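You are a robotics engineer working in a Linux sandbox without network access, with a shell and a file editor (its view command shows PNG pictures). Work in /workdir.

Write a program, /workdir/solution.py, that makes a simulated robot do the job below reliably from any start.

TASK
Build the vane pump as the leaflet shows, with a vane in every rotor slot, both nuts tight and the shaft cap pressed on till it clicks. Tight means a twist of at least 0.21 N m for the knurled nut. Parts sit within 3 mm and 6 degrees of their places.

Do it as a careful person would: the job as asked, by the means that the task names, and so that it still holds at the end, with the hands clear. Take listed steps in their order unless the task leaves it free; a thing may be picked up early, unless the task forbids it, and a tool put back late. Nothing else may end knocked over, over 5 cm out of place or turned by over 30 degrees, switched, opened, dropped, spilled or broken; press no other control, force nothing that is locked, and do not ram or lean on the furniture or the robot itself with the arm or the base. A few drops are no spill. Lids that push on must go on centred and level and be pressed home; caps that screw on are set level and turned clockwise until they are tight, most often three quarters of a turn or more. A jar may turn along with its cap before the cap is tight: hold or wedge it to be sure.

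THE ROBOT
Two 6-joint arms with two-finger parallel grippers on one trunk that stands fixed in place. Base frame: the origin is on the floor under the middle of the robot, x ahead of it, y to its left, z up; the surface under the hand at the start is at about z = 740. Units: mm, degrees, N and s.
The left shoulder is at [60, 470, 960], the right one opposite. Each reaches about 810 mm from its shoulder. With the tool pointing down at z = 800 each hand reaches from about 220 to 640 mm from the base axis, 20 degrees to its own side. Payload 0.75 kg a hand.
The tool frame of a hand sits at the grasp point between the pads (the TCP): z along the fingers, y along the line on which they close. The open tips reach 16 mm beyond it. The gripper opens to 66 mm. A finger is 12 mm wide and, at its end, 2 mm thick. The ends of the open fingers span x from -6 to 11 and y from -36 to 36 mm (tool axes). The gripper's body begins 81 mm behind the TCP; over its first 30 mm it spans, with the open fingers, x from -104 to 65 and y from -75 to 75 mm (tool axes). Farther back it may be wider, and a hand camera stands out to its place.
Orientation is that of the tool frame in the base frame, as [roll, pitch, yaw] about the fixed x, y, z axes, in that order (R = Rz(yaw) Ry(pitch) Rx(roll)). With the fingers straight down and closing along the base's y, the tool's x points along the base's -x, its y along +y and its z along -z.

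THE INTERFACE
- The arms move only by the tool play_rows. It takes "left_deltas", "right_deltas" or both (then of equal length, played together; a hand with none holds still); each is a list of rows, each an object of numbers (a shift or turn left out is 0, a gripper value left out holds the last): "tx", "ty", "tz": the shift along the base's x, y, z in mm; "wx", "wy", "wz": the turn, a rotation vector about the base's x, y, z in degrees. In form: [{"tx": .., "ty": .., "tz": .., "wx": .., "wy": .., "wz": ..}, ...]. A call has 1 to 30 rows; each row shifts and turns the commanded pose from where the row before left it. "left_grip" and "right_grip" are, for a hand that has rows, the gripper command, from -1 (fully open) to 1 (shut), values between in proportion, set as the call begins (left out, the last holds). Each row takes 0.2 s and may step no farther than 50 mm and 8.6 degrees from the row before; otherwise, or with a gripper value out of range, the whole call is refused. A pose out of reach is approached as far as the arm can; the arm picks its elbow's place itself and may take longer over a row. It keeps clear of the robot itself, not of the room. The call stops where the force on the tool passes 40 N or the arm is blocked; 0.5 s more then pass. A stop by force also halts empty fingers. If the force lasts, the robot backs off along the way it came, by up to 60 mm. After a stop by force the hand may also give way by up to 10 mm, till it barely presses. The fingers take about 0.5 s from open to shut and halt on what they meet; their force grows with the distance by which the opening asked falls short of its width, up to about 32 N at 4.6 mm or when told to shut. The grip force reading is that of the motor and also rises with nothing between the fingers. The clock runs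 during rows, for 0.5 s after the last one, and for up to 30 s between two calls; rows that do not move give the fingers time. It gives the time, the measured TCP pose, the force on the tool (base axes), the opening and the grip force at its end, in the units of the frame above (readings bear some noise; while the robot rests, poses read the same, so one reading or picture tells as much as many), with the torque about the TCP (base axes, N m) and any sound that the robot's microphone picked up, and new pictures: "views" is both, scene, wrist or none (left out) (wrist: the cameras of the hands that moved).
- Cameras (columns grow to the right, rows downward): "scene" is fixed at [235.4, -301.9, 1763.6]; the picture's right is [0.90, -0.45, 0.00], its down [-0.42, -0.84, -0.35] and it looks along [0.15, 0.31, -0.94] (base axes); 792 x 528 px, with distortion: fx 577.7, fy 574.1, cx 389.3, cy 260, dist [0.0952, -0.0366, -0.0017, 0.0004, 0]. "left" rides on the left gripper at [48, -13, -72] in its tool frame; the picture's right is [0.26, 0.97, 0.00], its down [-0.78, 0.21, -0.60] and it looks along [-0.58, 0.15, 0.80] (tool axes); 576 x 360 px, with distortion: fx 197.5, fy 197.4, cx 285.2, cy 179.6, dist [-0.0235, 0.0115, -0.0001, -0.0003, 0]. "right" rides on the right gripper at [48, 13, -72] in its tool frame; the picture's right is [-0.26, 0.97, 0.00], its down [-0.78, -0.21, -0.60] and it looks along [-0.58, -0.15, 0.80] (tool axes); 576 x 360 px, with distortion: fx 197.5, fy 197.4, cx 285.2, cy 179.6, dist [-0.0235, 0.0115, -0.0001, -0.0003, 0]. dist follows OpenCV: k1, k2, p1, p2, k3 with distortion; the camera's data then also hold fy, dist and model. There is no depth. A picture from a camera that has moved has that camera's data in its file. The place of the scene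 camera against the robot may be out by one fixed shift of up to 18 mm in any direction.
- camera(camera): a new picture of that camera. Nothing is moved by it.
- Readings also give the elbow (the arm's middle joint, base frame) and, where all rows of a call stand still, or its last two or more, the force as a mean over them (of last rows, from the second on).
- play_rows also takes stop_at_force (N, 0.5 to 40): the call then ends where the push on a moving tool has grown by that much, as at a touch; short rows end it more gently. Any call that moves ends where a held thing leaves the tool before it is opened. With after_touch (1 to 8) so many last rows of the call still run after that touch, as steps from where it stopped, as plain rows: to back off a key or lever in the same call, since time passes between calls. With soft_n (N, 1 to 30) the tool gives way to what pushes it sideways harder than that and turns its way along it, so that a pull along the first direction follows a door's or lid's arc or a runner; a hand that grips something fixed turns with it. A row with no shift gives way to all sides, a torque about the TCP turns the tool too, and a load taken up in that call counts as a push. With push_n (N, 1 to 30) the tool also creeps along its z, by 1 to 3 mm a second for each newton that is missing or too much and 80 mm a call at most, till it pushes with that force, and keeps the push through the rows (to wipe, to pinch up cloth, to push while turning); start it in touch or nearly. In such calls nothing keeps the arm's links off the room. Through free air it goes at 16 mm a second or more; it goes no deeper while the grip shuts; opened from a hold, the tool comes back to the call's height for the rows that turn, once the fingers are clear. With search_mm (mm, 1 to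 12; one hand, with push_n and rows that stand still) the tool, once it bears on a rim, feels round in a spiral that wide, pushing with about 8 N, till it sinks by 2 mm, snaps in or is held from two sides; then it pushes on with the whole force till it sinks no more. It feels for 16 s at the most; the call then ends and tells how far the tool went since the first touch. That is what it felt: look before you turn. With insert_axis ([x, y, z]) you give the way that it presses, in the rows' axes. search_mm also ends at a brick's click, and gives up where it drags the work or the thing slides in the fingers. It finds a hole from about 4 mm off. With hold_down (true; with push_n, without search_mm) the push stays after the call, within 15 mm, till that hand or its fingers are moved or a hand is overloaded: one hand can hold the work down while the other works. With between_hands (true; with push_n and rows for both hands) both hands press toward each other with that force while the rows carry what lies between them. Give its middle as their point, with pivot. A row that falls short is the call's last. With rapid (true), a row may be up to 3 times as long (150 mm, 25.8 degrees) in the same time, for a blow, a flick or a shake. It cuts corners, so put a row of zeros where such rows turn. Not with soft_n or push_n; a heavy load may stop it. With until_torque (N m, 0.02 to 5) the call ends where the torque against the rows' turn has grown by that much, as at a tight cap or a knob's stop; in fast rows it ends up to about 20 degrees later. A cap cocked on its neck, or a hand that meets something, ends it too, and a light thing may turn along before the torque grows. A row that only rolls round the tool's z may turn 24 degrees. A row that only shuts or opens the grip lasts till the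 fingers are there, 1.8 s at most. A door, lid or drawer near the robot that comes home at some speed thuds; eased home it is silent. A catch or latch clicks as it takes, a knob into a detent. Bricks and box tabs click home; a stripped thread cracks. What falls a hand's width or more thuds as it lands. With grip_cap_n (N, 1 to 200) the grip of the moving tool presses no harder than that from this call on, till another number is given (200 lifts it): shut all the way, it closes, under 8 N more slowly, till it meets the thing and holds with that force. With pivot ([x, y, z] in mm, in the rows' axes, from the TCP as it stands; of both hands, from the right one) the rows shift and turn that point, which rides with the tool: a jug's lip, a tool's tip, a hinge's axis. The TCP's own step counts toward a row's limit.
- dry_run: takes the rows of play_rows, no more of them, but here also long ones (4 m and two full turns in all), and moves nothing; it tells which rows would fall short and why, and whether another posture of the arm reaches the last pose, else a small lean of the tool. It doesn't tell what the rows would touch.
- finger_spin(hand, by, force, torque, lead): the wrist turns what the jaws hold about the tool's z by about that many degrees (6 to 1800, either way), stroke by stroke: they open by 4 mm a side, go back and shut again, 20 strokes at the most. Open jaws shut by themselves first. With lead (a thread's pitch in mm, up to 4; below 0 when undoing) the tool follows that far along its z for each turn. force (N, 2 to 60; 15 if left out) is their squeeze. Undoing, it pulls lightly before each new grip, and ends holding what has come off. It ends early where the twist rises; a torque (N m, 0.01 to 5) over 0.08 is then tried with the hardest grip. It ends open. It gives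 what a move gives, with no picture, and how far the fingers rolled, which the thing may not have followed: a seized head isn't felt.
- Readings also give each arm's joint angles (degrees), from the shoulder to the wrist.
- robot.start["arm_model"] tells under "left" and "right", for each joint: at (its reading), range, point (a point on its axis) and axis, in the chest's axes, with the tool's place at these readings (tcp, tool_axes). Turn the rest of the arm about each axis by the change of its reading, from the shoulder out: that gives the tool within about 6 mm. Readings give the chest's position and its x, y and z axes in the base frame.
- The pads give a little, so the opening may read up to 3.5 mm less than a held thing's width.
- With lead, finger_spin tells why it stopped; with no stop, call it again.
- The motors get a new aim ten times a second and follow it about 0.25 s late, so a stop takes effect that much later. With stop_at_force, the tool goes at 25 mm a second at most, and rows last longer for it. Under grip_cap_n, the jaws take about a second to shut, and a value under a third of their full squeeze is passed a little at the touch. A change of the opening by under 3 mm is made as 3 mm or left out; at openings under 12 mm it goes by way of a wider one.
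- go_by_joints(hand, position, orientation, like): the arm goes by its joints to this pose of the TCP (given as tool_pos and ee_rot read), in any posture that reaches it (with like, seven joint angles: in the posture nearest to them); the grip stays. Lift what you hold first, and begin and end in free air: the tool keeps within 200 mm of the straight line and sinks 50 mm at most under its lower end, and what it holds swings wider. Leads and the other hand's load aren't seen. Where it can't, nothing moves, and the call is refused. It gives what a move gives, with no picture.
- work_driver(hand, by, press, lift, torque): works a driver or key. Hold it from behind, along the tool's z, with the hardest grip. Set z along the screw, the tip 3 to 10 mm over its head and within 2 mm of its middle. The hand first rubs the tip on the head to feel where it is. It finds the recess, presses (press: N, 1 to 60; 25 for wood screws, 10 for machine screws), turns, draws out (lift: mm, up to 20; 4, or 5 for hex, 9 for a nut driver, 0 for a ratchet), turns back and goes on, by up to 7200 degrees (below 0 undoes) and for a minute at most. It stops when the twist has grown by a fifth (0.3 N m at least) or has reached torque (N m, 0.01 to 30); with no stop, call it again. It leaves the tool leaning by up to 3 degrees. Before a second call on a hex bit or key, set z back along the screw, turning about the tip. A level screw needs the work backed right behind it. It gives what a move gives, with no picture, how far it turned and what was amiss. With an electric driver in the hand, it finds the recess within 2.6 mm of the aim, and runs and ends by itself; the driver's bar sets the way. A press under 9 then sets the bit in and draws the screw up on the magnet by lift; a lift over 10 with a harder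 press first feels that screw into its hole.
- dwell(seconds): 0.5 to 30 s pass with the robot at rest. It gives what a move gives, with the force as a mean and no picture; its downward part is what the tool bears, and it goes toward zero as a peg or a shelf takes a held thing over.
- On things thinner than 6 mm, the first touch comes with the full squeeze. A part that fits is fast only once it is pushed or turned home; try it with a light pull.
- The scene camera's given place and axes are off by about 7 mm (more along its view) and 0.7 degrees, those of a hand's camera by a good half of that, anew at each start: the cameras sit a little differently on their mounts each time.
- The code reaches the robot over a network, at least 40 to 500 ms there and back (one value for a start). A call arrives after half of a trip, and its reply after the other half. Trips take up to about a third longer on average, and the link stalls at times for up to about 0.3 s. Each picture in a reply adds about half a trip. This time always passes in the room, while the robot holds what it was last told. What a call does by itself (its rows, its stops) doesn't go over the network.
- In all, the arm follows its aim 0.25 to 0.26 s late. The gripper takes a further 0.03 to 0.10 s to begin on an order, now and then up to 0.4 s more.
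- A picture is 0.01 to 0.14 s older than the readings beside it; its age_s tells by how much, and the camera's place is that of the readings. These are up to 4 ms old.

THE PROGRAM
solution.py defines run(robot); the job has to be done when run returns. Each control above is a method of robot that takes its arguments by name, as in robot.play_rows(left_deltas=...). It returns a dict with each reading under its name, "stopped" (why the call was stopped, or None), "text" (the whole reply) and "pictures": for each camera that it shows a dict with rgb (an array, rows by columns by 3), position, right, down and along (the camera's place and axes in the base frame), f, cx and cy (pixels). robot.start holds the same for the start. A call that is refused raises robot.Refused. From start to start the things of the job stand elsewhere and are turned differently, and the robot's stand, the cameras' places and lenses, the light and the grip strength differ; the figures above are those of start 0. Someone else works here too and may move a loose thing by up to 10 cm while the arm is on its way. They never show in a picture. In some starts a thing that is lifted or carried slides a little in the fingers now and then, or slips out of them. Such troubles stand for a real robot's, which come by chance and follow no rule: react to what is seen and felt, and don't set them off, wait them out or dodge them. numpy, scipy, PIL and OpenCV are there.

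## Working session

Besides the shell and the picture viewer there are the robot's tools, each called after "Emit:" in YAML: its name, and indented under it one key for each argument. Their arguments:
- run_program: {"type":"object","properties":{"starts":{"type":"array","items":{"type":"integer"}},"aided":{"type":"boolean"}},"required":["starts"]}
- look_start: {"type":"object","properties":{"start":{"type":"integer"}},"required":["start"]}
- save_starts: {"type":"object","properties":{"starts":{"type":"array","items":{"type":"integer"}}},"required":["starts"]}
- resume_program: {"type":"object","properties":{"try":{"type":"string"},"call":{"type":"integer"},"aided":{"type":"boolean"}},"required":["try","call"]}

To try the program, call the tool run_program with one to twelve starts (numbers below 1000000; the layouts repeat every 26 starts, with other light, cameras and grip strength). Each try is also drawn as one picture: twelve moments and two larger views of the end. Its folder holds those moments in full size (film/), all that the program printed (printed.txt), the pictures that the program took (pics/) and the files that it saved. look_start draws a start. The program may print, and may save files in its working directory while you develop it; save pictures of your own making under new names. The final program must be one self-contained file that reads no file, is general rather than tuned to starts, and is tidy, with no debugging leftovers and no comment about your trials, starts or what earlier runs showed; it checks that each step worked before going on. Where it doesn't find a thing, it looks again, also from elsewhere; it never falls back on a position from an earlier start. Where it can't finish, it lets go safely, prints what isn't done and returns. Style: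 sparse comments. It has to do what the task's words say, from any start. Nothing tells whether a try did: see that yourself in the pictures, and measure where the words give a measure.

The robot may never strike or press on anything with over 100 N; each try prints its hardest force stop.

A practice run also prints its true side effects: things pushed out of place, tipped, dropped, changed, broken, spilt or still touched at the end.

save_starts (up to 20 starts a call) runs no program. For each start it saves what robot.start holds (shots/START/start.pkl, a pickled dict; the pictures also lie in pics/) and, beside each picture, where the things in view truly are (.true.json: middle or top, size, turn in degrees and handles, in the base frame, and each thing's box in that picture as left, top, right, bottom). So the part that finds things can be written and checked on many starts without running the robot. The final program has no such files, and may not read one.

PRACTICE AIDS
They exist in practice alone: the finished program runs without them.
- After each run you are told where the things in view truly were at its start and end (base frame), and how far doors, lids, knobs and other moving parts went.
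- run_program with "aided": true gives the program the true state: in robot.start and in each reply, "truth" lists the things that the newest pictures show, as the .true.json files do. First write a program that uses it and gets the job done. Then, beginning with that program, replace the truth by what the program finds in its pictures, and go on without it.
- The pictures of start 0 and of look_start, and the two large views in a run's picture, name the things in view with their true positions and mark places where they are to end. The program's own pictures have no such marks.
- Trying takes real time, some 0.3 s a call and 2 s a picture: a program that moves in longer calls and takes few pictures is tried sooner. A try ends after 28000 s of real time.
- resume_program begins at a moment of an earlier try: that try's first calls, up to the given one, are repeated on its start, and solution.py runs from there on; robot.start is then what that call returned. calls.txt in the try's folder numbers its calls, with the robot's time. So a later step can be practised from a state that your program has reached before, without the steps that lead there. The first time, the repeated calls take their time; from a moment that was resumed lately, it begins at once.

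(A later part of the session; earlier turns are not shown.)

```bash
cd /workdir; cat src/k_build.py; cat my/x4.py; cat my/hooks.py; cat my/build.sh my/sum.sh my/lg.sh
```

```text
# ---------------------------------------------------------------- the pump, step by step

SWEEP = np.arange(0, 360, 10)
STROKES = range(-150, -20, 20)
NUT_SEAT, CAP_SEAT, PITCH = 51.0, 62.0, 1.25


class Builder(Fitter):
    def __init__(self, robot):
        super().__init__(robot)
        self.slots = None
        self.seats = {thing: Seat(self.base, flat(*at), entries, end) for thing, at, entries, end in (
            (self.pins[0], (*DOWELS[0], -12), (12,), 6),
            (self.pins[1], (*DOWELS[1], -12), (12,), 6),
            (self.bronze, (0, 0, 0), (61, 44), 0),
            (self.shaft, (0, 0, -22), (30, 17, 13), 4),
            (self.rotor, (0, 0, 8), (64, 22), 0),
            (self.ring, (0, 0, 8), (53, 36, 22), 0),
            (self.steel, (0, 0, 30), (42, 31, 14), 0),
            (self.cover, (0, 0, 38), (34, 23, 6), 0),
            (self.nuts[0], (*STUDS[0], STUD_TOP - 2), (2,), -1),
            (self.nuts[1], (*STUDS[1], STUD_TOP - 2), (2,), -1),
            (self.cap, (0, 0, CAP_SEAT), (10,), 4))}

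    def clear_away(self, thing):
        """Moves a loose part that would be out of reach behind the built-up pump."""
        stack = Body([(Shape().block(48, 29, 15, 0, 70), self.base.pose())])
        if thing.known and min(self.pick_costs(arm, thing, thing.pose(), hold, stack).min() + hold.price
                               for arm in self.arms.values() for hold in thing.kind.holds) > 3:
            self.lay_handy(thing, self.seats[thing], self.places(thing, self.seats[thing]), True)

    def fit_part(self, thing):
        self.fit(thing, self.seats[thing])

    def fit_pin(self, pin):
        """A pin that no hand can take to the far hole changes hands in the near one."""
        if pin is self.pins[0] and pin.parent is not self.base and self.plan(pin, self.seats[pin]).cost > EASY:
            self.fit(pin, self.seats[self.pins[1]])
        self.fit_part(pin)

    def stroke(self, thing, axis, grips, angles, arms=None):
        """The easiest turn of a thing by the first of angles that suits: cost, arm, first grip, angle.

        grips are tool poses on the axis, by azimuth and tilt."""
        width, best = thing.kind.holds[0].width, (np.inf, None, None, 0)
        for arm in arms or self.arms.values():
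            cost = pose_costs(arm.name, axis @ grips, 35 * UP, 0, self.room(thing), width + 14, width) + grips[..., 2, 0].clip(0)
            roll = inverse(arm.name, axis @ grips)[..., [3, 5]]
            for k, angle in enumerate(angles):
                steps = [int(np.sign(angle)) * n for n in range(int(abs(angle) / 10 + 0.9) + 1)]
                total = np.max([np.roll(cost, -n, 0) for n in steps], 0) + 0.15 * k
                jumps = np.nan_to_num(np.abs(np.diff([np.roll(roll, -n, 0) for n in steps], axis=0))).max((0, -1), initial=0)
                total += np.where(jumps < 45, (jumps / 45) ** 2, np.inf)
                i = np.unravel_index(total.argmin(), total.shape)
                best = min(best, (total[i], arm, grips[i], angle), key=lambda b: b[0])
        return best

    def wind(self, arm, axis, start, angle, free=False, step=8.0, **options):
        """Takes the tool from the pose start round a vertical axis."""
        n = int(abs(angle) / step) + 1
        path = inverse(arm.name, np.array([axis @ flat(yaw=angle * k / n) @ inv(axis) @ start for k in range(1, n + 1)]))
        if np.isnan(path).any():
            raise Trouble(f'the {arm.name} hand cannot make the turn')
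        return arm.follow(path, free, **options)

    def take_hold(self, thing, axis, grip, angle, arm, width):
        """Brings the open fingers round a thing that is to be turned, and returns the hands that watch."""
        self.travel(arm, raised(axis.pose() @ grip, 26))
        eyes = self.watch(arm, xf(axis.pose() @ grip, PINCH), [axis.pose() @ flat(yaw=angle * k) @ grip for k in (0.5, 0, 1)])
        self.look([arm], self.base)
        arm.line(axis.pose() @ grip, 7, wait=2, **arm.fingers(width + 14))
        self.look([arm], self.base)
        arm.trim(axis.pose() @ grip, across=1.3, height=2)
        return eyes

    def rotor_yaw(self):
        return wrap(yaw_of(self.rotor.M), 60)

    def turn_rotor(self, yaw):
        """Turns the rotor, by the top of its shaft, to a yaw within the play that both have."""
        axis, width, way = Seat(self.base, flat()), SHAFT.holds[0].width, np.sign(yaw - self.rotor_yaw())
        _, arm, grip, angle = self.stroke(self.shaft, axis.pose(), pinches(SWEEP, 60), [20 * way])
        if not arm:
            raise Trouble('no hand can turn the shaft')
        eyes = self.take_hold(self.shaft, axis, grip, angle, arm, width)
        arm.grip(0, 4)
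        for _ in range(5 * arm.spans(width)):
            self.wind(arm, axis.pose(), arm.pose(), np.clip(yaw - self.rotor_yaw() + 2 * way, -7, 7))
            self.rotor.doubt((0.1, 0.1, 0, 0, 0, 4))
            self.look(eyes, self.base)
            log('   rotor %.1f' % self.rotor_yaw(), '%.2f' % self.rotor.score, true_of('slotted rotor', self.rotor.middle()))
            if (yaw - self.rotor_yaw()) * way < 1.5:
                self.wind(arm, axis.pose(), arm.pose(), -2.5 * way)
                break
        self.release(arm, width + 12)
        arm.line(raised(arm.pose(), 30), 8)

    def slot(self, k, yaw=0.0):
        """The seat of a vane, which may enter leaning so that the fingers miss the shaft and the studs."""
        R = rz(60 * k + yaw)
        roomy = abs(wrap(yaw_of(self.rotor.M) + 60 * k, 180)) < 30
        ways = [(abs(side) / 15 + out / 35 + abs(spin) / 15 + 0.3 * (end > 13), R @ (side, out, spin), end)
                for side, out, spin in grid((0, 6, -6), (0, 7, 14, 21)[:3 + roomy], (0, 4, -4))
                for end in (13, 17.5) if end > 13 or not side and out < 8 * roomy + 1]
        return Seat(self.rotor, frame(R @ (16.6 if roomy else 16.1, 0, 0), R), (22,), 13, R @ (0.25, 0, 0), ways=ways)

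    def share_slots(self):
        """Gives each vane the slot that it is most easily taken to."""
        costs = np.zeros((6, 6))
        for k in range(6):
            places = self.places(self.vanes[0], self.slot(k))
            costs[:, k] = [min(self.plan(vane, self.slot(k), places).cost, 4) for vane in self.vanes]
        log(costs.round(1))
        self.slots = dict(zip(self.vanes, linear_sum_assignment(costs)[1]))

    def handiest_yaw(self, vane):
        """The rotor's yaw at which the vane's slot is easiest to get at; None if the present one will do."""
        @functools.cache
        def cost(yaw):
            seat = self.slot(self.slots[vane], 0 if yaw is None else yaw - self.rotor_yaw())
            return min(c.min() + hold.price for (_, hold), c in self.places(vane, seat).items()) + 0.6 * (yaw is not None)

        return min((None, 0, 7, -7), key=cost) if cost(None) > 2 else None

    def fit_vane(self, vane):
        if not self.slots:
            self.share_slots()
        yaw = self.handiest_yaw(vane)
        if yaw is not None:
            self.turn_rotor(yaw)
        self.fit(vane, self.slot(self.slots[vane]))

    def square_rotor(self, rotor):
        for _ in range(2):
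            rotor.doubt((0.1, 0.1, 0, 0, 0, 2))
            self.look_at(rotor.middle(), 120, self.base)
            log('   rotor %.1f' % self.rotor_yaw(), true_of('slotted rotor', self.rotor.middle()))
            if abs(self.rotor_yaw()) < 3.5:
                return
            self.turn_rotor(0)

    def start_nut(self, nut):
        """Sets a nut on the tip of its stud and gives it the first turn."""
        arm, seat = self.fetch(nut, self.seats[nut])
        _, _, grip, angle = self.stroke(nut, seat.pose(), np.array([[flat(yaw=a) @ inv(nut.M)] for a in SWEEP]), STROKES, [arm])
        if angle:
            seat = seat.turned(grip @ nut.M)
        eyes = self.line_up(arm, seat, [seat.pose() @ flat(yaw=angle * k) @ inv(nut.M) for k in (0.5, 1)])
        self.lower(seat, eyes)
        self.wind(arm, seat.pose(), self.above(arm, seat, 0), angle, push=2)
        self.let_go(seat, eyes)

    def tighten(self, nut):
        """Runs a nut down its stud, stroke by stroke, until it is tight."""
        axis, hold = Seat(self.base, flat(*nut.M[:2, 3])), NUT.holds[0]
        grips = pinches(SWEEP, hold.height + 0.5)
        _, arm, grip, angle = self.stroke(nut, axis.pose(NUT_SEAT), grips, STROKES)
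        if not arm:
            raise Trouble('no hand can turn the nut')
        log('stroke', arm.name, angle)
        eyes = self.take_hold(nut, axis, raised(grip, nut.M[2, 3]), angle, arm, hold.width)
        efforts, slipped = [0.5] * 3, 0
        for k in range(int(5000 / -angle)):
            start = axis.pose(nut.M[2, 3]) @ grip
            reply = self.wind(arm, axis.pose(), start, angle, push=2.0 * (k * -angle < 300), wait=3, **arm.fingers(0))
            if not arm.spans(hold.width):
                raise Trouble('the fingers have lost the nut')
            # A tight nut lets the fingers slip: the wrist then bears more twist and trails its aim.
            short = delta(axis.pose() @ flat(yaw=angle) @ grip, arm.pose())[5]
            efforts.append(short / 1.6 + reply[arm.name + '_moment'][2] / 0.2)
            nut.M[2, 3] = max(nut.M[2, 3] + PITCH * angle / 360, NUT_SEAT)
            if efforts[-1] > np.percentile(efforts, 35) + 0.8 and nut.M[2, 3] < NUT_SEAT + 2:
                slipped -= angle
            log('   NUT', k, 'z %.1f' % nut.M[2, 3], 'o %.1f' % arm.hand.opening, 'short %.1f' % short, 'effort %.1f' % efforts[-1], slipped, S(reply[arm.name + '_moment'], 2), S(reply[arm.name + '_force'], 0), true_of('knurled nut', nut.middle()))
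            if slipped > 700:
                break
            self.wind(arm, axis.pose(), axis.pose(nut.M[2, 3]) @ flat(yaw=angle) @ grip, -angle, True, wait=3,
                      **arm.fingers(hold.width + 14))
            if k % 4 == 1:
                nut.doubt((0.1, 0.1, 0.9, 0.2, 0.2, 0))
                self.look(eyes, self.base)
                log('      seen %.1f' % nut.M[2, 3], '%.2f' % nut.score, true_of('knurled nut', nut.middle()))
        self.release(arm, hold.width + 14)
        arm.line(raised(arm.pose(), 40), 8)
        nut.doubt((0.1, 0.1, 0.9, 0.2, 0.2, 0))
        self.look(eyes, self.base)
        if slipped <= 700 or nut.score < 0.35 or nut.M[2, 3] > NUT_SEAT + 2:
            raise Trouble('the nut is not tight')

    def fit_nut(self, nut):
        if nut.parent is not self.base:
            self.start_nut(nut)
        self.tighten(nut)

    def fit_cap(self, cap):
        """Sets the cap on the shaft and presses it down till it clicks."""
        arm, seat = self.fetch(cap, self.seats[cap])
        eyes = self.line_up(arm, seat)
        self.clicked = False
        self.lower(seat, eyes)
        for push in (5, 9, 13, 17, 22, 27):
            if self.clicked:
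                break
            arm.line(self.above(arm, seat, 0), 2, free=False, push=push)
            self.see_load(eyes, self.base, jolt=3)
            log('   CAP', push, S(seat.offset(cap)))
        self.let_go(seat, eyes)
        if not self.clicked:
            raise Trouble('the cap has not clicked')

    def steps(self):
        """The leaflet's steps: what each is called, what does it, and its part."""
        return ([(f'fitting dowel pin {k + 1}', self.fit_pin, pin) for k, pin in enumerate(self.pins)]
                + [(f'fitting the {t.kind.name}', self.fit_part, t) for t in (self.bronze, self.shaft, self.rotor, self.ring)]
                + [(f'fitting vane {k + 1}', self.fit_vane, vane) for k, vane in enumerate(self.vanes)]
                + [('squaring the rotor', self.square_rotor, self.rotor)]
                + [(f'fitting the {t.kind.name}', self.fit_part, t) for t in (self.steel, self.cover)]
                + [(f'tightening nut {k + 1}', self.fit_nut, nut) for k, nut in enumerate(self.nuts)]
                + [('pressing the cap on', self.fit_cap, self.cap)])

    def do(self, name, step, thing):
        for attempt in range(6):
            try:
                if attempt:
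                    self.recover(thing)
                return step(thing)
            except Lost:
                raise
            except (Trouble, self.robot.Refused) as trouble:
                print(f'{name}: {trouble}')
        raise Trouble(f'{name}: given up')

    def prepare(self):
        self.survey()
        for thing in (*self.nuts, self.cap, self.cover):
            self.do(f'moving the {thing.kind.name}', self.clear_away, thing)

    def withdraw(self):
        for arm in self.arms.values():
            try:
                self.free_hand(arm)
                self.go_home(arm)
            except (Trouble, self.robot.Refused) as trouble:
                print(trouble)


def run(robot):
    builder = Builder(robot)
    steps = builder.steps()
    try:
        builder.prepare()
        while steps:
            builder.do(*steps[0])
            steps.pop(0)
    except (Trouble, robot.Refused) as trouble:
        print(trouble)
    builder.withdraw()
    print('Not done: ' + ', '.join(name for name, _, _ in steps) if steps else 'The pump is built.')
def todo(c,names=None,first=0):
    for i,(name,step,thing) in enumerate(c.steps()):
        if i>=first and (names is None or i in names):
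            try: c.do(name,step,thing)
            except Exception:
                log('FAILED',name,traceback.format_exc())
                try: c.withdraw()
                except Exception: log(traceback.format_exc())
            mark(c,'s%02d'%i)
PLAN={}
def run(robot):
    c=Builder(Spy(robot))
    try:
        c.prepare();mark(c,'survey');todo(c,PLAN.get(START));c.withdraw()
    except Exception: log(traceback.format_exc())
    mark(c,'end')
# dev instrumentation, appended after the sources
exec(open('/workdir/my/tools.py').read())
import traceback,copy
LOG=open('log.txt','w',buffering=1)
def S(v,n=1): return '['+' '.join(('%.*f'%(n,x)).replace('-0.0','0').replace('.0','') if n==1 else '%.*f'%(n,x) for x in v)+']'
def log(*a): print('%6.1f'%NOW[0],*a,file=LOG)
NOW=[0.];CALLS=[0];LOOKS=[0];TRUTH=[None];MOVES=[];T0=time.process_time()
class Spy:
    def __init__(s,robot): s._r=robot;s.start=robot.start;s.Refused=robot.Refused
    def __getattr__(s,name):
        f=getattr(s._r,name)
        def call(**k):
            r=f(**k);CALLS[0]+=1;NOW[0]=r.get('time',NOW[0])
            if r.get('truth'): TRUTH[0]=r['truth']
            if r.get('stopped'): log('STOPPED',name,r['stopped'])
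            for l in r.get('text','').split('\n'):
                if any(w in l.lower() for w in ('sound','heard','click','thud','crack','slip','left the tool','microphone')): log('TEXT',l[:200])
            return r
        return call
_follow=Arm.follow
def follow(s,path,free=True,push=0.0,**o):
    o['push']=push
    q0=s.hand.q.copy();a0=s.aim.copy();err=s.hand.error().copy();lag=s.lag.copy();r=_follow(s,path,free,**o)
    goal=forward(s.name,np.array(path[-1]));d=delta(goal,forward(s.name,s.hand.q+err))
    MOVES.append((s.name,free,s.weight,q0,a0,np.array(path)-err,s.aim.copy(),s.hand.q.copy(),lag,r['stopped']))
    log(' mv',s.name[0],len(path),('' if free else 'c')+(' p%g'%o['push'] if o.get('push') else ''),S(goal[:3,3],0),'miss',S(d[:3]),'%.1f'%norm(d[3:]),'Fz %.0f'%r[s.name+'_force'][2])
    return r
Arm.follow=follow
_grip=Arm.grip
def grip(s,w,*a,**k):
    p=s.pose();r=_grip(s,w,*a,**k);log(' grip',s.name[0],w,'->',r,S(delta(p,s.pose())[:3]));return r
Arm.grip=grip
_snap=Cell.snap
def snap(c,*arms):
    r=_snap(c,*arms);c._pics=r;return r
Cell.snap=snap
def nm(t): return t.kind.name.split()[-1 if t.kind in (PIN,BASE,RING) else 0][:6]
def draw(c,arm,name,text=''):
    v=c.views[arm];w=c.world;cam=arm.hand.camera
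    S=w.sights(v,cam,[t for t in w.known() if t is not c.leaflet])
    im=overlay(v,[si.project(w.relative(cam,t)[0])[0] for t,si in S.items()],size=1152,centre=v.size/2,half=288,dot=3,gamma=.75)[216:936]
    cv2.putText(im,name+' '+text,(4,20),0,.7,(0,0,0),4);cv2.putText(im,name+' '+text,(4,20),0,.7,(255,255,255),1)
    os.makedirs('ov',exist_ok=True);cv2.imwrite(f'ov/{name}.jpg',im[:,:,::-1],[1,88])
def state(c):
    r,v,p=c.robot,c.views,getattr(c,'_pics',None);c.robot,c.views,c._pics=None,{},None
    try: return dumps(c)
    finally: c.robot,c.views,c._pics=r,v,p
import io
class _P(pickle.Pickler):
    def persistent_id(s,o):
        if isinstance(o,Kind): return 'K'+o.name
        if isinstance(o,Hold): return [('H',k.name,k.holds.index(o)) for k in globals().values() if isinstance(k,Kind) and o in k.holds][0]
        if isinstance(o,type) and o.__name__ in globals() and globals()[o.__name__] is o and o.__name__ not in ('Rotation',): return 'C'+o.__name__
    def reducer_override(s,o):
        if type(o).__name__ in globals() and globals()[type(o).__name__] is type(o) and not isinstance(o,(type,Kind)) and hasattr(o,'__dict__'): return (object.__new__,(type(o),),o.__dict__)
        return NotImplemented
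class _U(pickle.Unpickler):
    def persistent_load(s,i):
        if i[0]=='H': return s.persistent_load('K'+i[1]).holds[i[2]]
        return globals()[i[1:]] if i[0]=='C' else [k for k in globals().values() if isinstance(k,Kind) and k.name==i[1:]][0]
def dumps(o):
    f=io.BytesIO();_P(f).dump(o);return f.getvalue()
def loads(b): return _U(io.BytesIO(b)).load()
_fit=Cell.fit_view
def fit_view(c,arm,*a,**k):
    if not getattr(c,'_fresh',0): return _fit(c,arm,*a,**k)
    p=arm.pose();r=_fit(c,arm,*a,**k)
    c._note.append(f'{arm.name[0]}{S(delta(p,arm.pose())[:3])}');return r
Cell.fit_view=fit_view
_look=Cell.look
def look(c,arms,*focus,**k):
    LOOKS[0]+=1;n=LOOKS[0];c._note=[];c._fresh=0;st=state(c);c._fresh=1;t0=time.process_time()
    seen=_look(c,arms,*focus,**k);c._fresh=0
    os.makedirs('st',exist_ok=True)
    pickle.dump((st,{a.name:({**p,'rgb':cv2.imencode('.png',p['rgb'])[1]},a.hand.q,a.hand.opening) for a,p in c._pics.items()},TRUTH[0],[c.world.things.index(t) for t in focus]),open(f'st/{n:03d}.pkl','wb'))
    show=list(dict.fromkeys([t.root() for t in focus]+list(focus)+[a.load for a in c.arms.values() if a.load]))
    log('look',n,' '.join(c._note),' '.join('%s:%.2f/%d'%(nm(t),t.score,t.size) for t in show),*['held %s t%.1f inB %s'%(S(a.load.M[:3,3]),tilt_of(a.load.pose()),S(local_delta(c.base.pose(),a.load.pose())[[0,1,2,5]])) for a in c.arms.values() if a.load])
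    for a in arms: draw(c,a,f'{n:03d}{a.name[0]}')
    return seen
Cell.look=look
def mark(c,name):
    os.makedirs('ck',exist_ok=True);pickle.dump((state(c),CALLS[0],LOOKS[0]),open(f'ck/{name}.pkl','wb'));log('=== checkpoint',name,'call',CALLS[0],'cpu %.0f'%(time.process_time()-T0))
    pickle.dump(MOVES,open('moves.pkl','wb'))
def restore(path,robot):
    st,CALLS[0],LOOKS[0]=pickle.load(open(path,'rb'));c=loads(st);c.robot=robot;return c
def true_of(name,near):
    name={'vane':'pump vane','rotor':'slotted rotor','shaft':'pump shaft','nut':'knurled nut','cap':'shaft cap','cover':'pump cover','bronze plate':'bronze wear plate','steel plate':'steel port plate'}.get(name,name)
    T=[t for t in TRUTH[0] or [] if t['name']==name]
    if not T: return '-'
    t=min(T,key=lambda t:norm(np.array(t['centre'])-near));return 'TRUE %s yaw %d tilt %d'%(S(t['centre'],0),t['yaw'],t['tilt'])
START=int(os.getcwd().split('start')[-1]) if 'start' in os.getcwd() else -1

def print(*a,**k):
    import builtins
    if START<0 or 'file' in k: return builtins.print(*a,**k)
    log('PRINT',*a)
#!/bin/bash
# build.sh [experiment file]: dev build with hooks; no argument: the clean program
cd /workdir
if [ -z "$1" ]; then cat src/*.py > solution.py; else cat src/*.py my/hooks.py "$1" > solution.py; fi
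python -c "import ast;ast.parse(open('/workdir/solution.py').read())"
#!/bin/bash
# sum.sh run [start]: the events of a dev run
for d in /workdir/runs/$1_start${2:-*}; do echo "## ${d##*/}"; grep -h "PRINT\|FAILED\|STOPPED\|heard\|checkpoint\|Error" $d/log.txt | sed 's/=== checkpoint //; s/ call [0-9]* cpu [0-9]*//; s/ \+/ /g; s/Traceback.*//; s/PRINT [^:]*: the/!/; s/STOPPED play_rows stopped in row [0-9]* /STOP/; s/; the commanded.*//; s/(the re.*//;s/TEXT //' | cut -c1-${W:-90} | head -${N:-45} | tr '\n' ';' | sed 's/\.[0-9] / /g; s/; /;/g'; echo; done
#!/bin/bash
# lg.sh rundir t0 t1 [grep -v pattern]
awk -v a=$2 -v b=$3 '$1+0>=a && $1+0<=b' /workdir/runs/$1/log.txt | grep -v "${4:-^$}" | cut -c1-${W:-150} | sed 's/  */ /g'
```

```bash
cd /workdir; cat src/g_arm.py src/h_plan.py
```

```text
# ---------------------------------------------------------------- moving a soft arm

ROW_KEYS = ('tx', 'ty', 'tz', 'wx', 'wy', 'wz')
JOINT_PACE = np.array([3.6, 3.6, 4.5, 7.5, 6.5, 7.5])
GIVE = np.array([0.0, 0.22, 0.25, 2.0, 1.0, 0.0])


class Trouble(Exception):
    """A step did not work out."""


class Lost(Trouble):
    """A thing cannot be found."""


class Arm:
    """Aims each joint beyond its goal by its droop and its friction band, both learnt as it moves."""

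    def __init__(self, cell, name):
        self.cell, self.name, self.hand = cell, name, cell.world.hands[name]
        self.command = self.aim = None
        self.load, self.hold, self.weight, self.asked, self.phase = None, None, 0.0, OPEN, 0.0
        self.lag = np.array([[0, -1.1, -0.43, 0, 0, 0], [0.08, 0.92, 0.45, 0.2, 0.2, 0.2], [0, 3.6, 0, 0, 0, 0]]).T
        self.lag_cov = np.array([np.diag(d) ** 2 for d in [(0.03, 0.03, 0), (0.3, 0.12, 1), (0.2, 0.1, 0)] + [(0.06, 0.06, 0)] * 3])

    def pose(self):
        return self.hand.pose()

    def take(self, reply):
        R = Rotation.from_euler('xyz', reply[self.name + '_ee_rot'], degrees=True).as_matrix()
        self.reading = frame(reply[self.name + '_tool_pos'], R)
        q = inverse(self.name, self.reading)
        if np.isnan(q).any():
            q = np.array(reply[self.name + '_joint angles'], float)[[0, 1, 3, 4, 5, 6]]
        self.hand.read(q, reply[self.name + '_opening'])

    def jump(self, goal):
        """Goes to a pose by the robot's own planner, which also makes the commanded pose known."""
        q = inverse(self.name, goal)
        euler = Rotation.from_matrix(goal[:3, :3]).as_euler('xyz', degrees=True)
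        reply = self.cell.take(self.cell.robot.go_by_joints(
            hand=self.name, position=goal[:3, 3].tolist(), orientation=euler.tolist(), like=np.insert(q, 2, 0).tolist()))
        self.command, self.aim = (self.reading, self.hand.q) if reply['stopped'] else (goal, q)

    def stretch(self, q):
        return jacobian(self.name, q, xf(forward(self.name, q), (0, 0, -150)))[2, 1] / DEG / 1000 + 0.49

    def droop(self, q, push=0.0):
        """Aim minus angle at which the joints rest while the tool presses down with push."""
        levers = jacobian(self.name, q, xf(forward(self.name, q), PINCH))[2] / DEG / 1000
        return self.lag[:, 0] + self.lag[:, 2] * self.stretch(q) + GIVE * levers * (0.6 * self.weight - push)

    def burden(self, q):
        return burden(self.name, forward(self.name, q), self.weight)

    def paced(self, path):
        """The path with more steps where the shoulder bears much."""
        out, at = [], self.hand.joints()
        for q in path:
            n = int((self.burden(q) > HEAVY) * max((at[1] - q[1]) / 0.2, (q[1] - at[1]) / 0.7)) + 1
            out += [at + (q - at) * (k + 1) / n for k in range(n)]
            at = q
        return np.array(out)

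    def play(self, aims, **options):
        rows, at = [], self.command
        for aim in aims:
            goal = forward(self.name, aim)
            d = delta(at, goal)
            n = int(max(norm(d[:3]) / 49, norm(d[3:]) / 8.5)) + 1
            rows += [dict(zip(ROW_KEYS, (d / n).tolist()))] * n
            at = goal
        for i in range(0, len(rows), 30):
            reply = self.cell.take(self.cell.robot.play_rows(**{self.name + '_deltas': rows[i:i + 30]}, **options))
            if reply['stopped']:
                self.jump(forward(self.name, self.hand.q + self.droop(self.hand.q)))
                return reply
        self.command, self.aim = at, aims[-1]
        return reply

    def follow(self, path, free=True, push=0.0, wait=0, **options):
        """Moves through true joint angles after wait rows; a move that meets nothing (free) teaches the lag."""
        start, band = self.hand.q, self.lag[:, 1]
        rest = start + self.droop(start, push)
        at, aim, way, run, aims = start, np.clip(self.aim, rest - band, rest + band), np.zeros(6), np.zeros(6), []
        for q in self.paced(path) - self.hand.error():
            moves = np.abs(q - at) > 0.03
            run = np.where(moves, np.abs(q - at) + run * (np.sign(q - at) == way), run)
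            way = np.where(moves, np.sign(q - at), way)
            if not aims and np.abs(rest + way * band - aim)[moves].max(initial=0) > 0.3:
                aims.append(np.where(moves, rest + 0.8 * way * band, aim))
            aim, at = np.where(moves, q + self.droop(q, push) + way * band, aim), np.where(moves, q, at)
            aims.append(aim)
        reply = self.play([np.clip(self.aim, rest - band, rest + band)] * wait + aims, **options)
        miss = at - self.hand.q
        self.lag_cov[1:3, 0, 0] += 0.0004 + (0.002 * norm((at - start)[:3])) ** 2
        way[1] *= way[1] > 0 or self.burden(at) < HEAVY
        if free and not reply['stopped'] and np.abs(miss).max() < 1.3:
            for j in np.flatnonzero((run * way ** 2 > 0.8) | ((self.hand.q - start) * way > 0.25)):
                H, P = np.array([1, way[j], self.stretch(at)]), self.lag_cov[j]
                gain = P @ H / (H @ P @ H + (0.12, 0.13, 0.22, 0.22, 0.22, 0.25)[j] ** 2)
                self.lag[j] += gain * miss[j]
                P -= np.outer(gain, H @ P)
            self.lag[:, 1] = self.lag[:, 1].clip(0, (0.5, 1.8, 0.9, 0.6, 0.6, 0.6))
        return reply

    def straight(self, goal, step=20.0):
        """Joint angles along the straight way to goal, or None where the arm can't follow it."""
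        start = self.pose()
        d = delta(start, goal)
        n = int(max(norm(d[:3]) / step, norm(d[3:]) / 5)) + 1
        poses = np.array([moved(start, d * k / n) for k in range(n + 1)])
        path = inverse(self.name, poses)
        for k in np.flatnonzero(burden(self.name, poses[1:], self.weight) > STALL):
            if path[k + 1, 1] < path[k, 1]:
                path[k + 1] = by_elbow(self.name, poses[k + 1], path[k, 1])
        with np.errstate(invalid='ignore'):
            fine = (path[1:] > LOWEST - (0, 0, 9, 3, 4, 3)).all() and (path[1:] < HIGHEST + 2).all()
        return path[1:] if fine and np.abs(np.diff(path, axis=0)).max() < 40 else None

    def line(self, goal, step=20.0, free=True, **options):
        path = self.straight(goal, step)
        if path is None:
            raise Trouble(f'the {self.name} hand cannot reach where it has to go')
        return self.follow(path, free, **options)

    def trim(self, goal, point=PINCH, across=0.6, height=1.5, tries=3, free=True):
        """Brings a point of the tool to where goal has it, with the lighter joints as far as they will do."""
        for _ in range(tries):
            pose, q = self.pose(), self.hand.joints()
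            d = np.r_[xf(goal, point) - xf(pose, point), delta(pose, goal)[3:]]
            if norm(d[:2]) < across and abs(d[2]) < height and norm(d[3:]) < 1.5:
                return
            J = jacobian(self.name, q, xf(pose, point))
            weights = np.array([8, 8, 4 * across / height, 1, 1, 1])
            stalled = self.burden(q) > STALL and inverse(self.name, goal)[1] < q[1]
            for joints in ([3, 4, 5], [2, 3, 4, 5], [0, 2, 3, 4, 5]):
                dq = np.zeros(6)
                A = J[:, joints] * weights[:, None]
                dq[joints] = np.linalg.solve(A.T @ A + np.eye(len(joints)) * 0.3, A.T @ (d * weights))
                left = d - J @ dq
                if (norm(left[:2]) < 0.5 * across and abs(left[2]) < 0.8 * height and norm(left[3:]) < 1.3
                        or stalled and 0 in joints):
                    self.follow([q + dq], free)
                    break
            else:
                self.line(goal, 6, free)

    def sway(self, start, goal, point, radius, twist=0.0, pace=0.7, push=0.0):
        """Creeps from start to goal while the light joints take a point of the tool round in small circles."""
        d = delta(start, goal)
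        n = int(np.clip(norm(d[:3]) / pace, 5, 20))
        path = inverse(self.name, np.array([moved(start, d * min(k / n, 1)) for k in range(1, n + 2)]))
        if np.isnan(path).any():
            raise Trouble(f'the {self.name} hand cannot reach where it has to go')
        light, weights = [0, 3, 4, 5], np.array([1, 1, 0.1, 0.5, 0.5, 1.5])
        J = jacobian(self.name, path[0], xf(start, point))[:, light] * weights[:, None]
        self.phase += 2.4
        for k, a in enumerate(self.phase + 1.25 * np.arange(n)):
            want = np.array([radius * np.cos(a), radius * np.sin(a), 0, 0, 0, twist * np.sin(0.6 * a)]) * weights
            path[k, light] += np.linalg.solve(J.T @ J + 0.05 * np.eye(4), J.T @ want)
        return self.follow(path, False, push)

    def relax(self):
        """Sets each aim where its joint neither pushes nor pulls."""
        return self.play([self.hand.q + self.droop(self.hand.q)])

    def fingers(self, opening):
        """The option that sends the fingers to an opening as a move begins."""
        self.asked = opening
        return {self.name + '_grip': float(np.clip(1 - opening / 33, -1, 1))}

    def grip(self, opening, rows=3):
        self.play([self.aim] * rows, **self.fingers(opening))
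        return self.hand.opening

    def spans(self, width):
        return -3.8 < self.hand.opening - width < 2.5

    def take_up(self, thing, hold):
        """Notes that the shut fingers have squared the thing up and carry it."""
        M = inv(self.pose()) @ thing.pose()
        y = M[1, :3]
        if hold.curved:
            face = np.r_[y[:2] / norm(y[:2]), 0]
        else:
            face = np.eye(3)[np.argmax(np.abs(y))] * np.sign(y[np.argmax(np.abs(y))])
        M = frame(PINCH, turn(np.cross(M[:3, :3] @ face, (0, 1, 0)) / DEG)) @ frame(-PINCH) @ M
        M[1, 3] -= xf(M, (hold.x * np.sign(xf(inv(M), PINCH)[0]), 0, hold.height + 4))[1]
        thing.put(self.hand, M, pinch_doubt(M, 1.0, 2.5))
        self.load, self.hold, self.weight = thing, hold, thing.kind.weight
        self.lag_cov[1:3, 0, 0] += (0.06 * self.weight) ** 2

    def drop(self):
        self.lag_cov[1:3, 0, 0] += (0.06 * self.weight) ** 2
        self.load, self.weight = None, 0.0


def pinch_doubt(M, slide, pivot):
    """Covariance of a thing, at M in the tool, that may slide and pivot between the pads."""
    A = adjoint(inv(M) @ frame(PINCH))
    return A @ np.diag([slide, 0.3 * slide, slide, 0.35 * pivot, pivot, 0.35 * pivot]) ** 2 @ A.T
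# ---------------------------------------------------------------- clearance, ways and grips

FAR = 30.0
TILTS = np.arange(-40, 66, 5)


class Body:
    """Solids and skin points of several shapes in one frame."""

    def __init__(self, placed=(), grow=0.0):
        self.solids = [s.at(M, grow) for shape, M in placed for s in shape.solids]
        self.skin = np.vstack([np.zeros((0, 3))] + [xf(M, shape.skin) for shape, M in placed])
        self.grow = np.full(len(self.skin), grow)

    def __add__(self, other):
        both = Body()
        both.solids, both.skin = self.solids + other.solids, np.vstack([self.skin, other.skin])
        both.grow = np.r_[self.grow, other.grow]
        return both

    def clearance(self, poses, room):
        """How near this body comes to the table or to room, at each pose; FAR at the most."""
        R, p = poses[:, :3, :3], poses[:, :3, 3]
        skin = self.skin @ R.transpose(0, 2, 1) + p[:, None]
        gap = np.minimum(skin[..., 2].min(1) - TABLE, FAR)
        low, high = skin.min((0, 1)) - FAR - 15, skin.max((0, 1)) + FAR + 15
        keep = ((room.skin > low) & (room.skin < high)).all(1)
        points, grow = room.skin[keep], room.grow[keep]
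        for s in self.solids:
            i, j = np.nonzero(cdist(R @ s.centre + p, points) < s.radius + FAR)
            np.minimum.at(gap, i, s.distance(np.einsum('nk,nkj->nj', points[j] - p[i], R[i])) - grow[j])
        flat_skin = skin.reshape(-1, 3)
        for s in room.solids:
            if norm(np.clip(s.centre, low, high) - s.centre) < s.radius:
                i = np.flatnonzero(cdist(flat_skin, s.centre[None])[:, 0] < s.radius + FAR)
                np.minimum.at(gap, i // len(self.skin), s.distance(flat_skin[i]))
        return gap


def things_body(things):
    return Body([(t.kind.shape, t.pose()) for t in things])


def hand_body(opening, load=None, at=np.eye(4), grow=0.0):
    return Body([(hand_shape(round(opening)), at)] + ([(load.kind.shape, at @ load.M)] if load else []), grow)


def arm_body(arm, pose=None):
    """A hand with its load and forearm, and a margin, as something for the other hand to keep clear of."""
    pose = arm.pose() if pose is None else pose
    _, _, points = chain(arm.name, np.nan_to_num(inverse(arm.name, pose)))
    forearm = Shape().hull([p + c for p in points[2:4] for c in grid(*[(-36, 36)] * 3)])
    return hand_body(arm.hand.opening, arm.load, pose, 12) + Body([(forearm, np.eye(4))], 12)


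def crowding(gap, least, ample):
    return np.where(gap < least, np.inf, np.maximum(1 - (gap - least) / (ample - least), 0) ** 2)


def pinches(azimuths, height):
    """Tool poses, by azimuth and tilt, that pinch the z axis with the fingertips down to height."""
    poses = np.array([[tool((0, 0, 0), a, t) for t in TILTS] for a in azimuths])
    lowest = (poses[..., 2, :3] @ np.array([(8.1, 0, 16.3), (-1.8, 0, 16.3)]).T).min(-1)
    poses[..., :3, 3] = -poses[..., :3, :3] @ PINCH
    poses[..., 2, 3] = height - lowest
    return poses


@functools.lru_cache(None)
def grip_poses(kind, hold):
    """A hold as tool poses in the thing's frame, by like side, azimuth on that side and tilt."""
    centre = UP * (hold.height + 5)
    poses = frame(centre + (hold.x, 0, 0), rx(hold.roll)) @ frame(-centre) @ pinches(hold.azimuths, hold.height)
    return np.array([flat(yaw=side) @ poses for side in range(0, 360, kind.period or 10)])


def skews(kind, hold):
    """Small turns by which the open fingers may stand askew to a plate, which they then square up: price, turn."""
    angles = grid((0, 5, -5), (0, 8, -8), [0]) if kind in PLATES and not hold.spare else [(0, 0, 0)]
    return [(abs(roll) / 10 + abs(yaw) / 20, frame(kind.middle, rz(yaw) @ rx(roll)) @ frame(-kind.middle))
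            for roll, yaw, _ in angles]


def pose_costs(hand, poses, rise, weight=0.0, room=None, first=None, then=None):
    """How awkward it is to come down by rise to each tool pose, with the fingers at one opening and then at another."""
    shape, poses = poses.shape[:-2], poses.reshape(-1, 4, 4)
    above, near = (poses + frame(shift) - np.eye(4) for shift in (rise, 1.5 * UP))
    q, q_above = inverse(hand, poses), inverse(hand, above)
    cost = np.maximum(strain(q), strain(q_above)) + 0.4 * (poses[:, 2, 2] + 1)
    cost += 0.1 * (np.nan_to_num(q[:, 5]) / 90) ** 2 + np.where(np.abs(q - q_above).max(1) < 60, 0, np.inf)
    cost += np.interp(burden(hand, poses, weight), (900, 1050, 1150), (0, 0.9, 3.5))
    if room is not None:
        for opening, at, least, ample, price in ((first, near, -0.5, 4, 3), (then, near, -2.5, 3, 1), (first, above, 1, 10, 0.7)):
            i = np.flatnonzero(cost < np.inf)
            if len(i):
                cost[i] += price * crowding(hand_body(opening).clearance(at[i], room), least, ample)
    return cost.reshape(shape)


def joint_path(corners, pace=1.0):
    path = []
    for a, b in zip(corners, corners[1:]):
        n = int(np.max(np.abs(b - a) / JOINT_PACE / pace)) + 1
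        path += [a + (b - a) * (k + 1) / n for k in range(n)]
    return path


def safest(arm, ways, room):
    """The first of the ways, given by corners, that is clear and within the shoulder's strength; else nearly so, or None."""
    body, best = hand_body(max(arm.hand.opening, arm.asked), arm.load), (-5.0, None)
    for corners in ways:
        path = np.array([corners[0]] + joint_path(corners, 0.4))
        poses = np.array([forward(arm.name, q) for q in path])
        went, gap = np.r_[0, np.cumsum(norm(np.diff(poses[:, :3, 3], axis=0), axis=1))], body.clearance(poses, room)
        need = np.minimum(np.minimum(gap[0] + 0.2 * went, gap[-1] + 0.2 * (went[-1] - went)) - 1, 20)
        hoist = -np.diff(path[:, 1]).clip(None, 0) @ (burden(arm.name, poses[1:], arm.weight) > STALL)
        spare = min((gap - need).min(), 1 - 3 * hoist)
        if spare > 0:
            return corners
        best = max(best, (spare, corners), key=lambda c: c[0])
    return best[1]


def find_way(arm, goal, room):
    """Corners, in joint angles, of a clear way to goal; None if there is none."""
    a, b = arm.hand.joints(), inverse(arm.name, goal)
    if np.isnan(b).any():
        return None

    def lifted(q, height, back=0):
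        pose = forward(arm.name, q)
        inward = (shoulder(arm.name) - pose[:3, 3]) * (1, 1, 0)
        for more in (0, 15, 40):
            up = inverse(arm.name, shifted(pose, UP * height + inward / norm(inward) * (back + more)))
            if strain(up) < np.inf and np.abs(up - q).max() < 70:
                return up
        return q - (0, height / 10, 0, 0, 0, 0)

    home = inverse(arm.name, home_pose(arm.name))
    ways, lifts = [[a, b]], [(25, 0), (55, 0), (40, 50), (90, 0), (90, 60), (140, 20), (60, 120), (160, 100)]
    for lift in lifts:
        up_a, up_b = lifted(a, *lift), lifted(b, *lift)
        ways += [[a, up_a, b], [a, up_b, b], [a, up_a, up_b, b]]
    for height in (30, 70, 130):
        ways += [[a, lifted(a, height), home, lifted(b, height), b]]
    if max(arm.burden(a), arm.burden(b)) > HEAVY:
        ways += [[a, lifted(a, *lift), lifted(b, height, 130), b] for lift in lifts + [(0, 60), (110, 160)] for height in (20, 60)]
    return safest(arm, sorted(ways, key=lambda w: len(arm.paced(joint_path(w)))), room)


def tuck(arm, room):
    """Corners of a way that eases the shoulder without it: the elbow lifts the load, and the wrist swings it inward."""
    q, ways = arm.hand.joints(), []
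    for height, aside, yaw in grid((0, 35, 65, 90), (0, 10, -10, 20, -20), (50, -50, 90, -90, 130, -130, 165, -165)):
        up = by_elbow(arm.name, raised(arm.pose(), height), q[1])
        pose = forward(arm.name, up + (aside, 0, 0, 0, 0, 0))
        wrist = frame(xf(pose, (0, 0, -WRIST)))
        poses = np.array([wrist @ flat(yaw=yaw * k / 4) @ inv(wrist) @ pose for k in range(5)])
        way = np.vstack([q, up, inverse(arm.name, poses), by_elbow(arm.name, raised(poses[-1], -height), q[1])])
        ways += [list(w) for w in (way[:-1], way) if (strain(w[1:]) < np.inf).all() and np.abs(np.diff(w, axis=0)).max() < 70
                 and arm.burden(w[-1]) < arm.burden(q) - 20]
    return safest(arm, sorted(ways, key=lambda w: max(arm.burden(w[-1]), HEAVY - 30) + len(joint_path(w))), room)


def home_pose(hand):
    return tool((300, 400 * SIDES[hand], 1000), -15 * SIDES[hand], -5)


def parks(hand):
    side = SIDES[hand]
    return [tool((230, 640 * side, 1020), 42 * side, -10), home_pose(hand), tool((250, 170 * side, 1060), -55 * side, -5)]


def shadow(hand, pose, eye, points):
    """Which points an arm at a tool pose hides from eye."""
    joints = np.vstack([chain(hand, inverse(hand, pose))[2][1:4], pose[:3, 3]])
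    links = np.vstack(np.linspace(joints[:-1], joints[1:], 8)) - eye
    along = links @ ((points - eye) / norm(points - eye, axis=1)[:, None]).T
    return ((along > 0) & ((links ** 2).sum(1)[:, None] - along ** 2 < 80 ** 2)).any(0)


def viewpoints(hand, target, distances, elevations, aims=(11, 24)):
    """Tool poses from which the hand's camera has target clear of its fingers."""
    poses = []
    for azimuth, elevation, aim, distance in itertools.product(range(0, 360, 15), elevations, aims, distances):
        pose = tool((0, 0, 0), azimuth, 90 - elevation - aim)
        eye = target - rz(azimuth) @ ry(elevation) @ (distance, 0, 0)
        poses.append(shifted(pose, eye - xf(pose, CAMERA[hand][:3, 3])))
    return np.array(poses)
```

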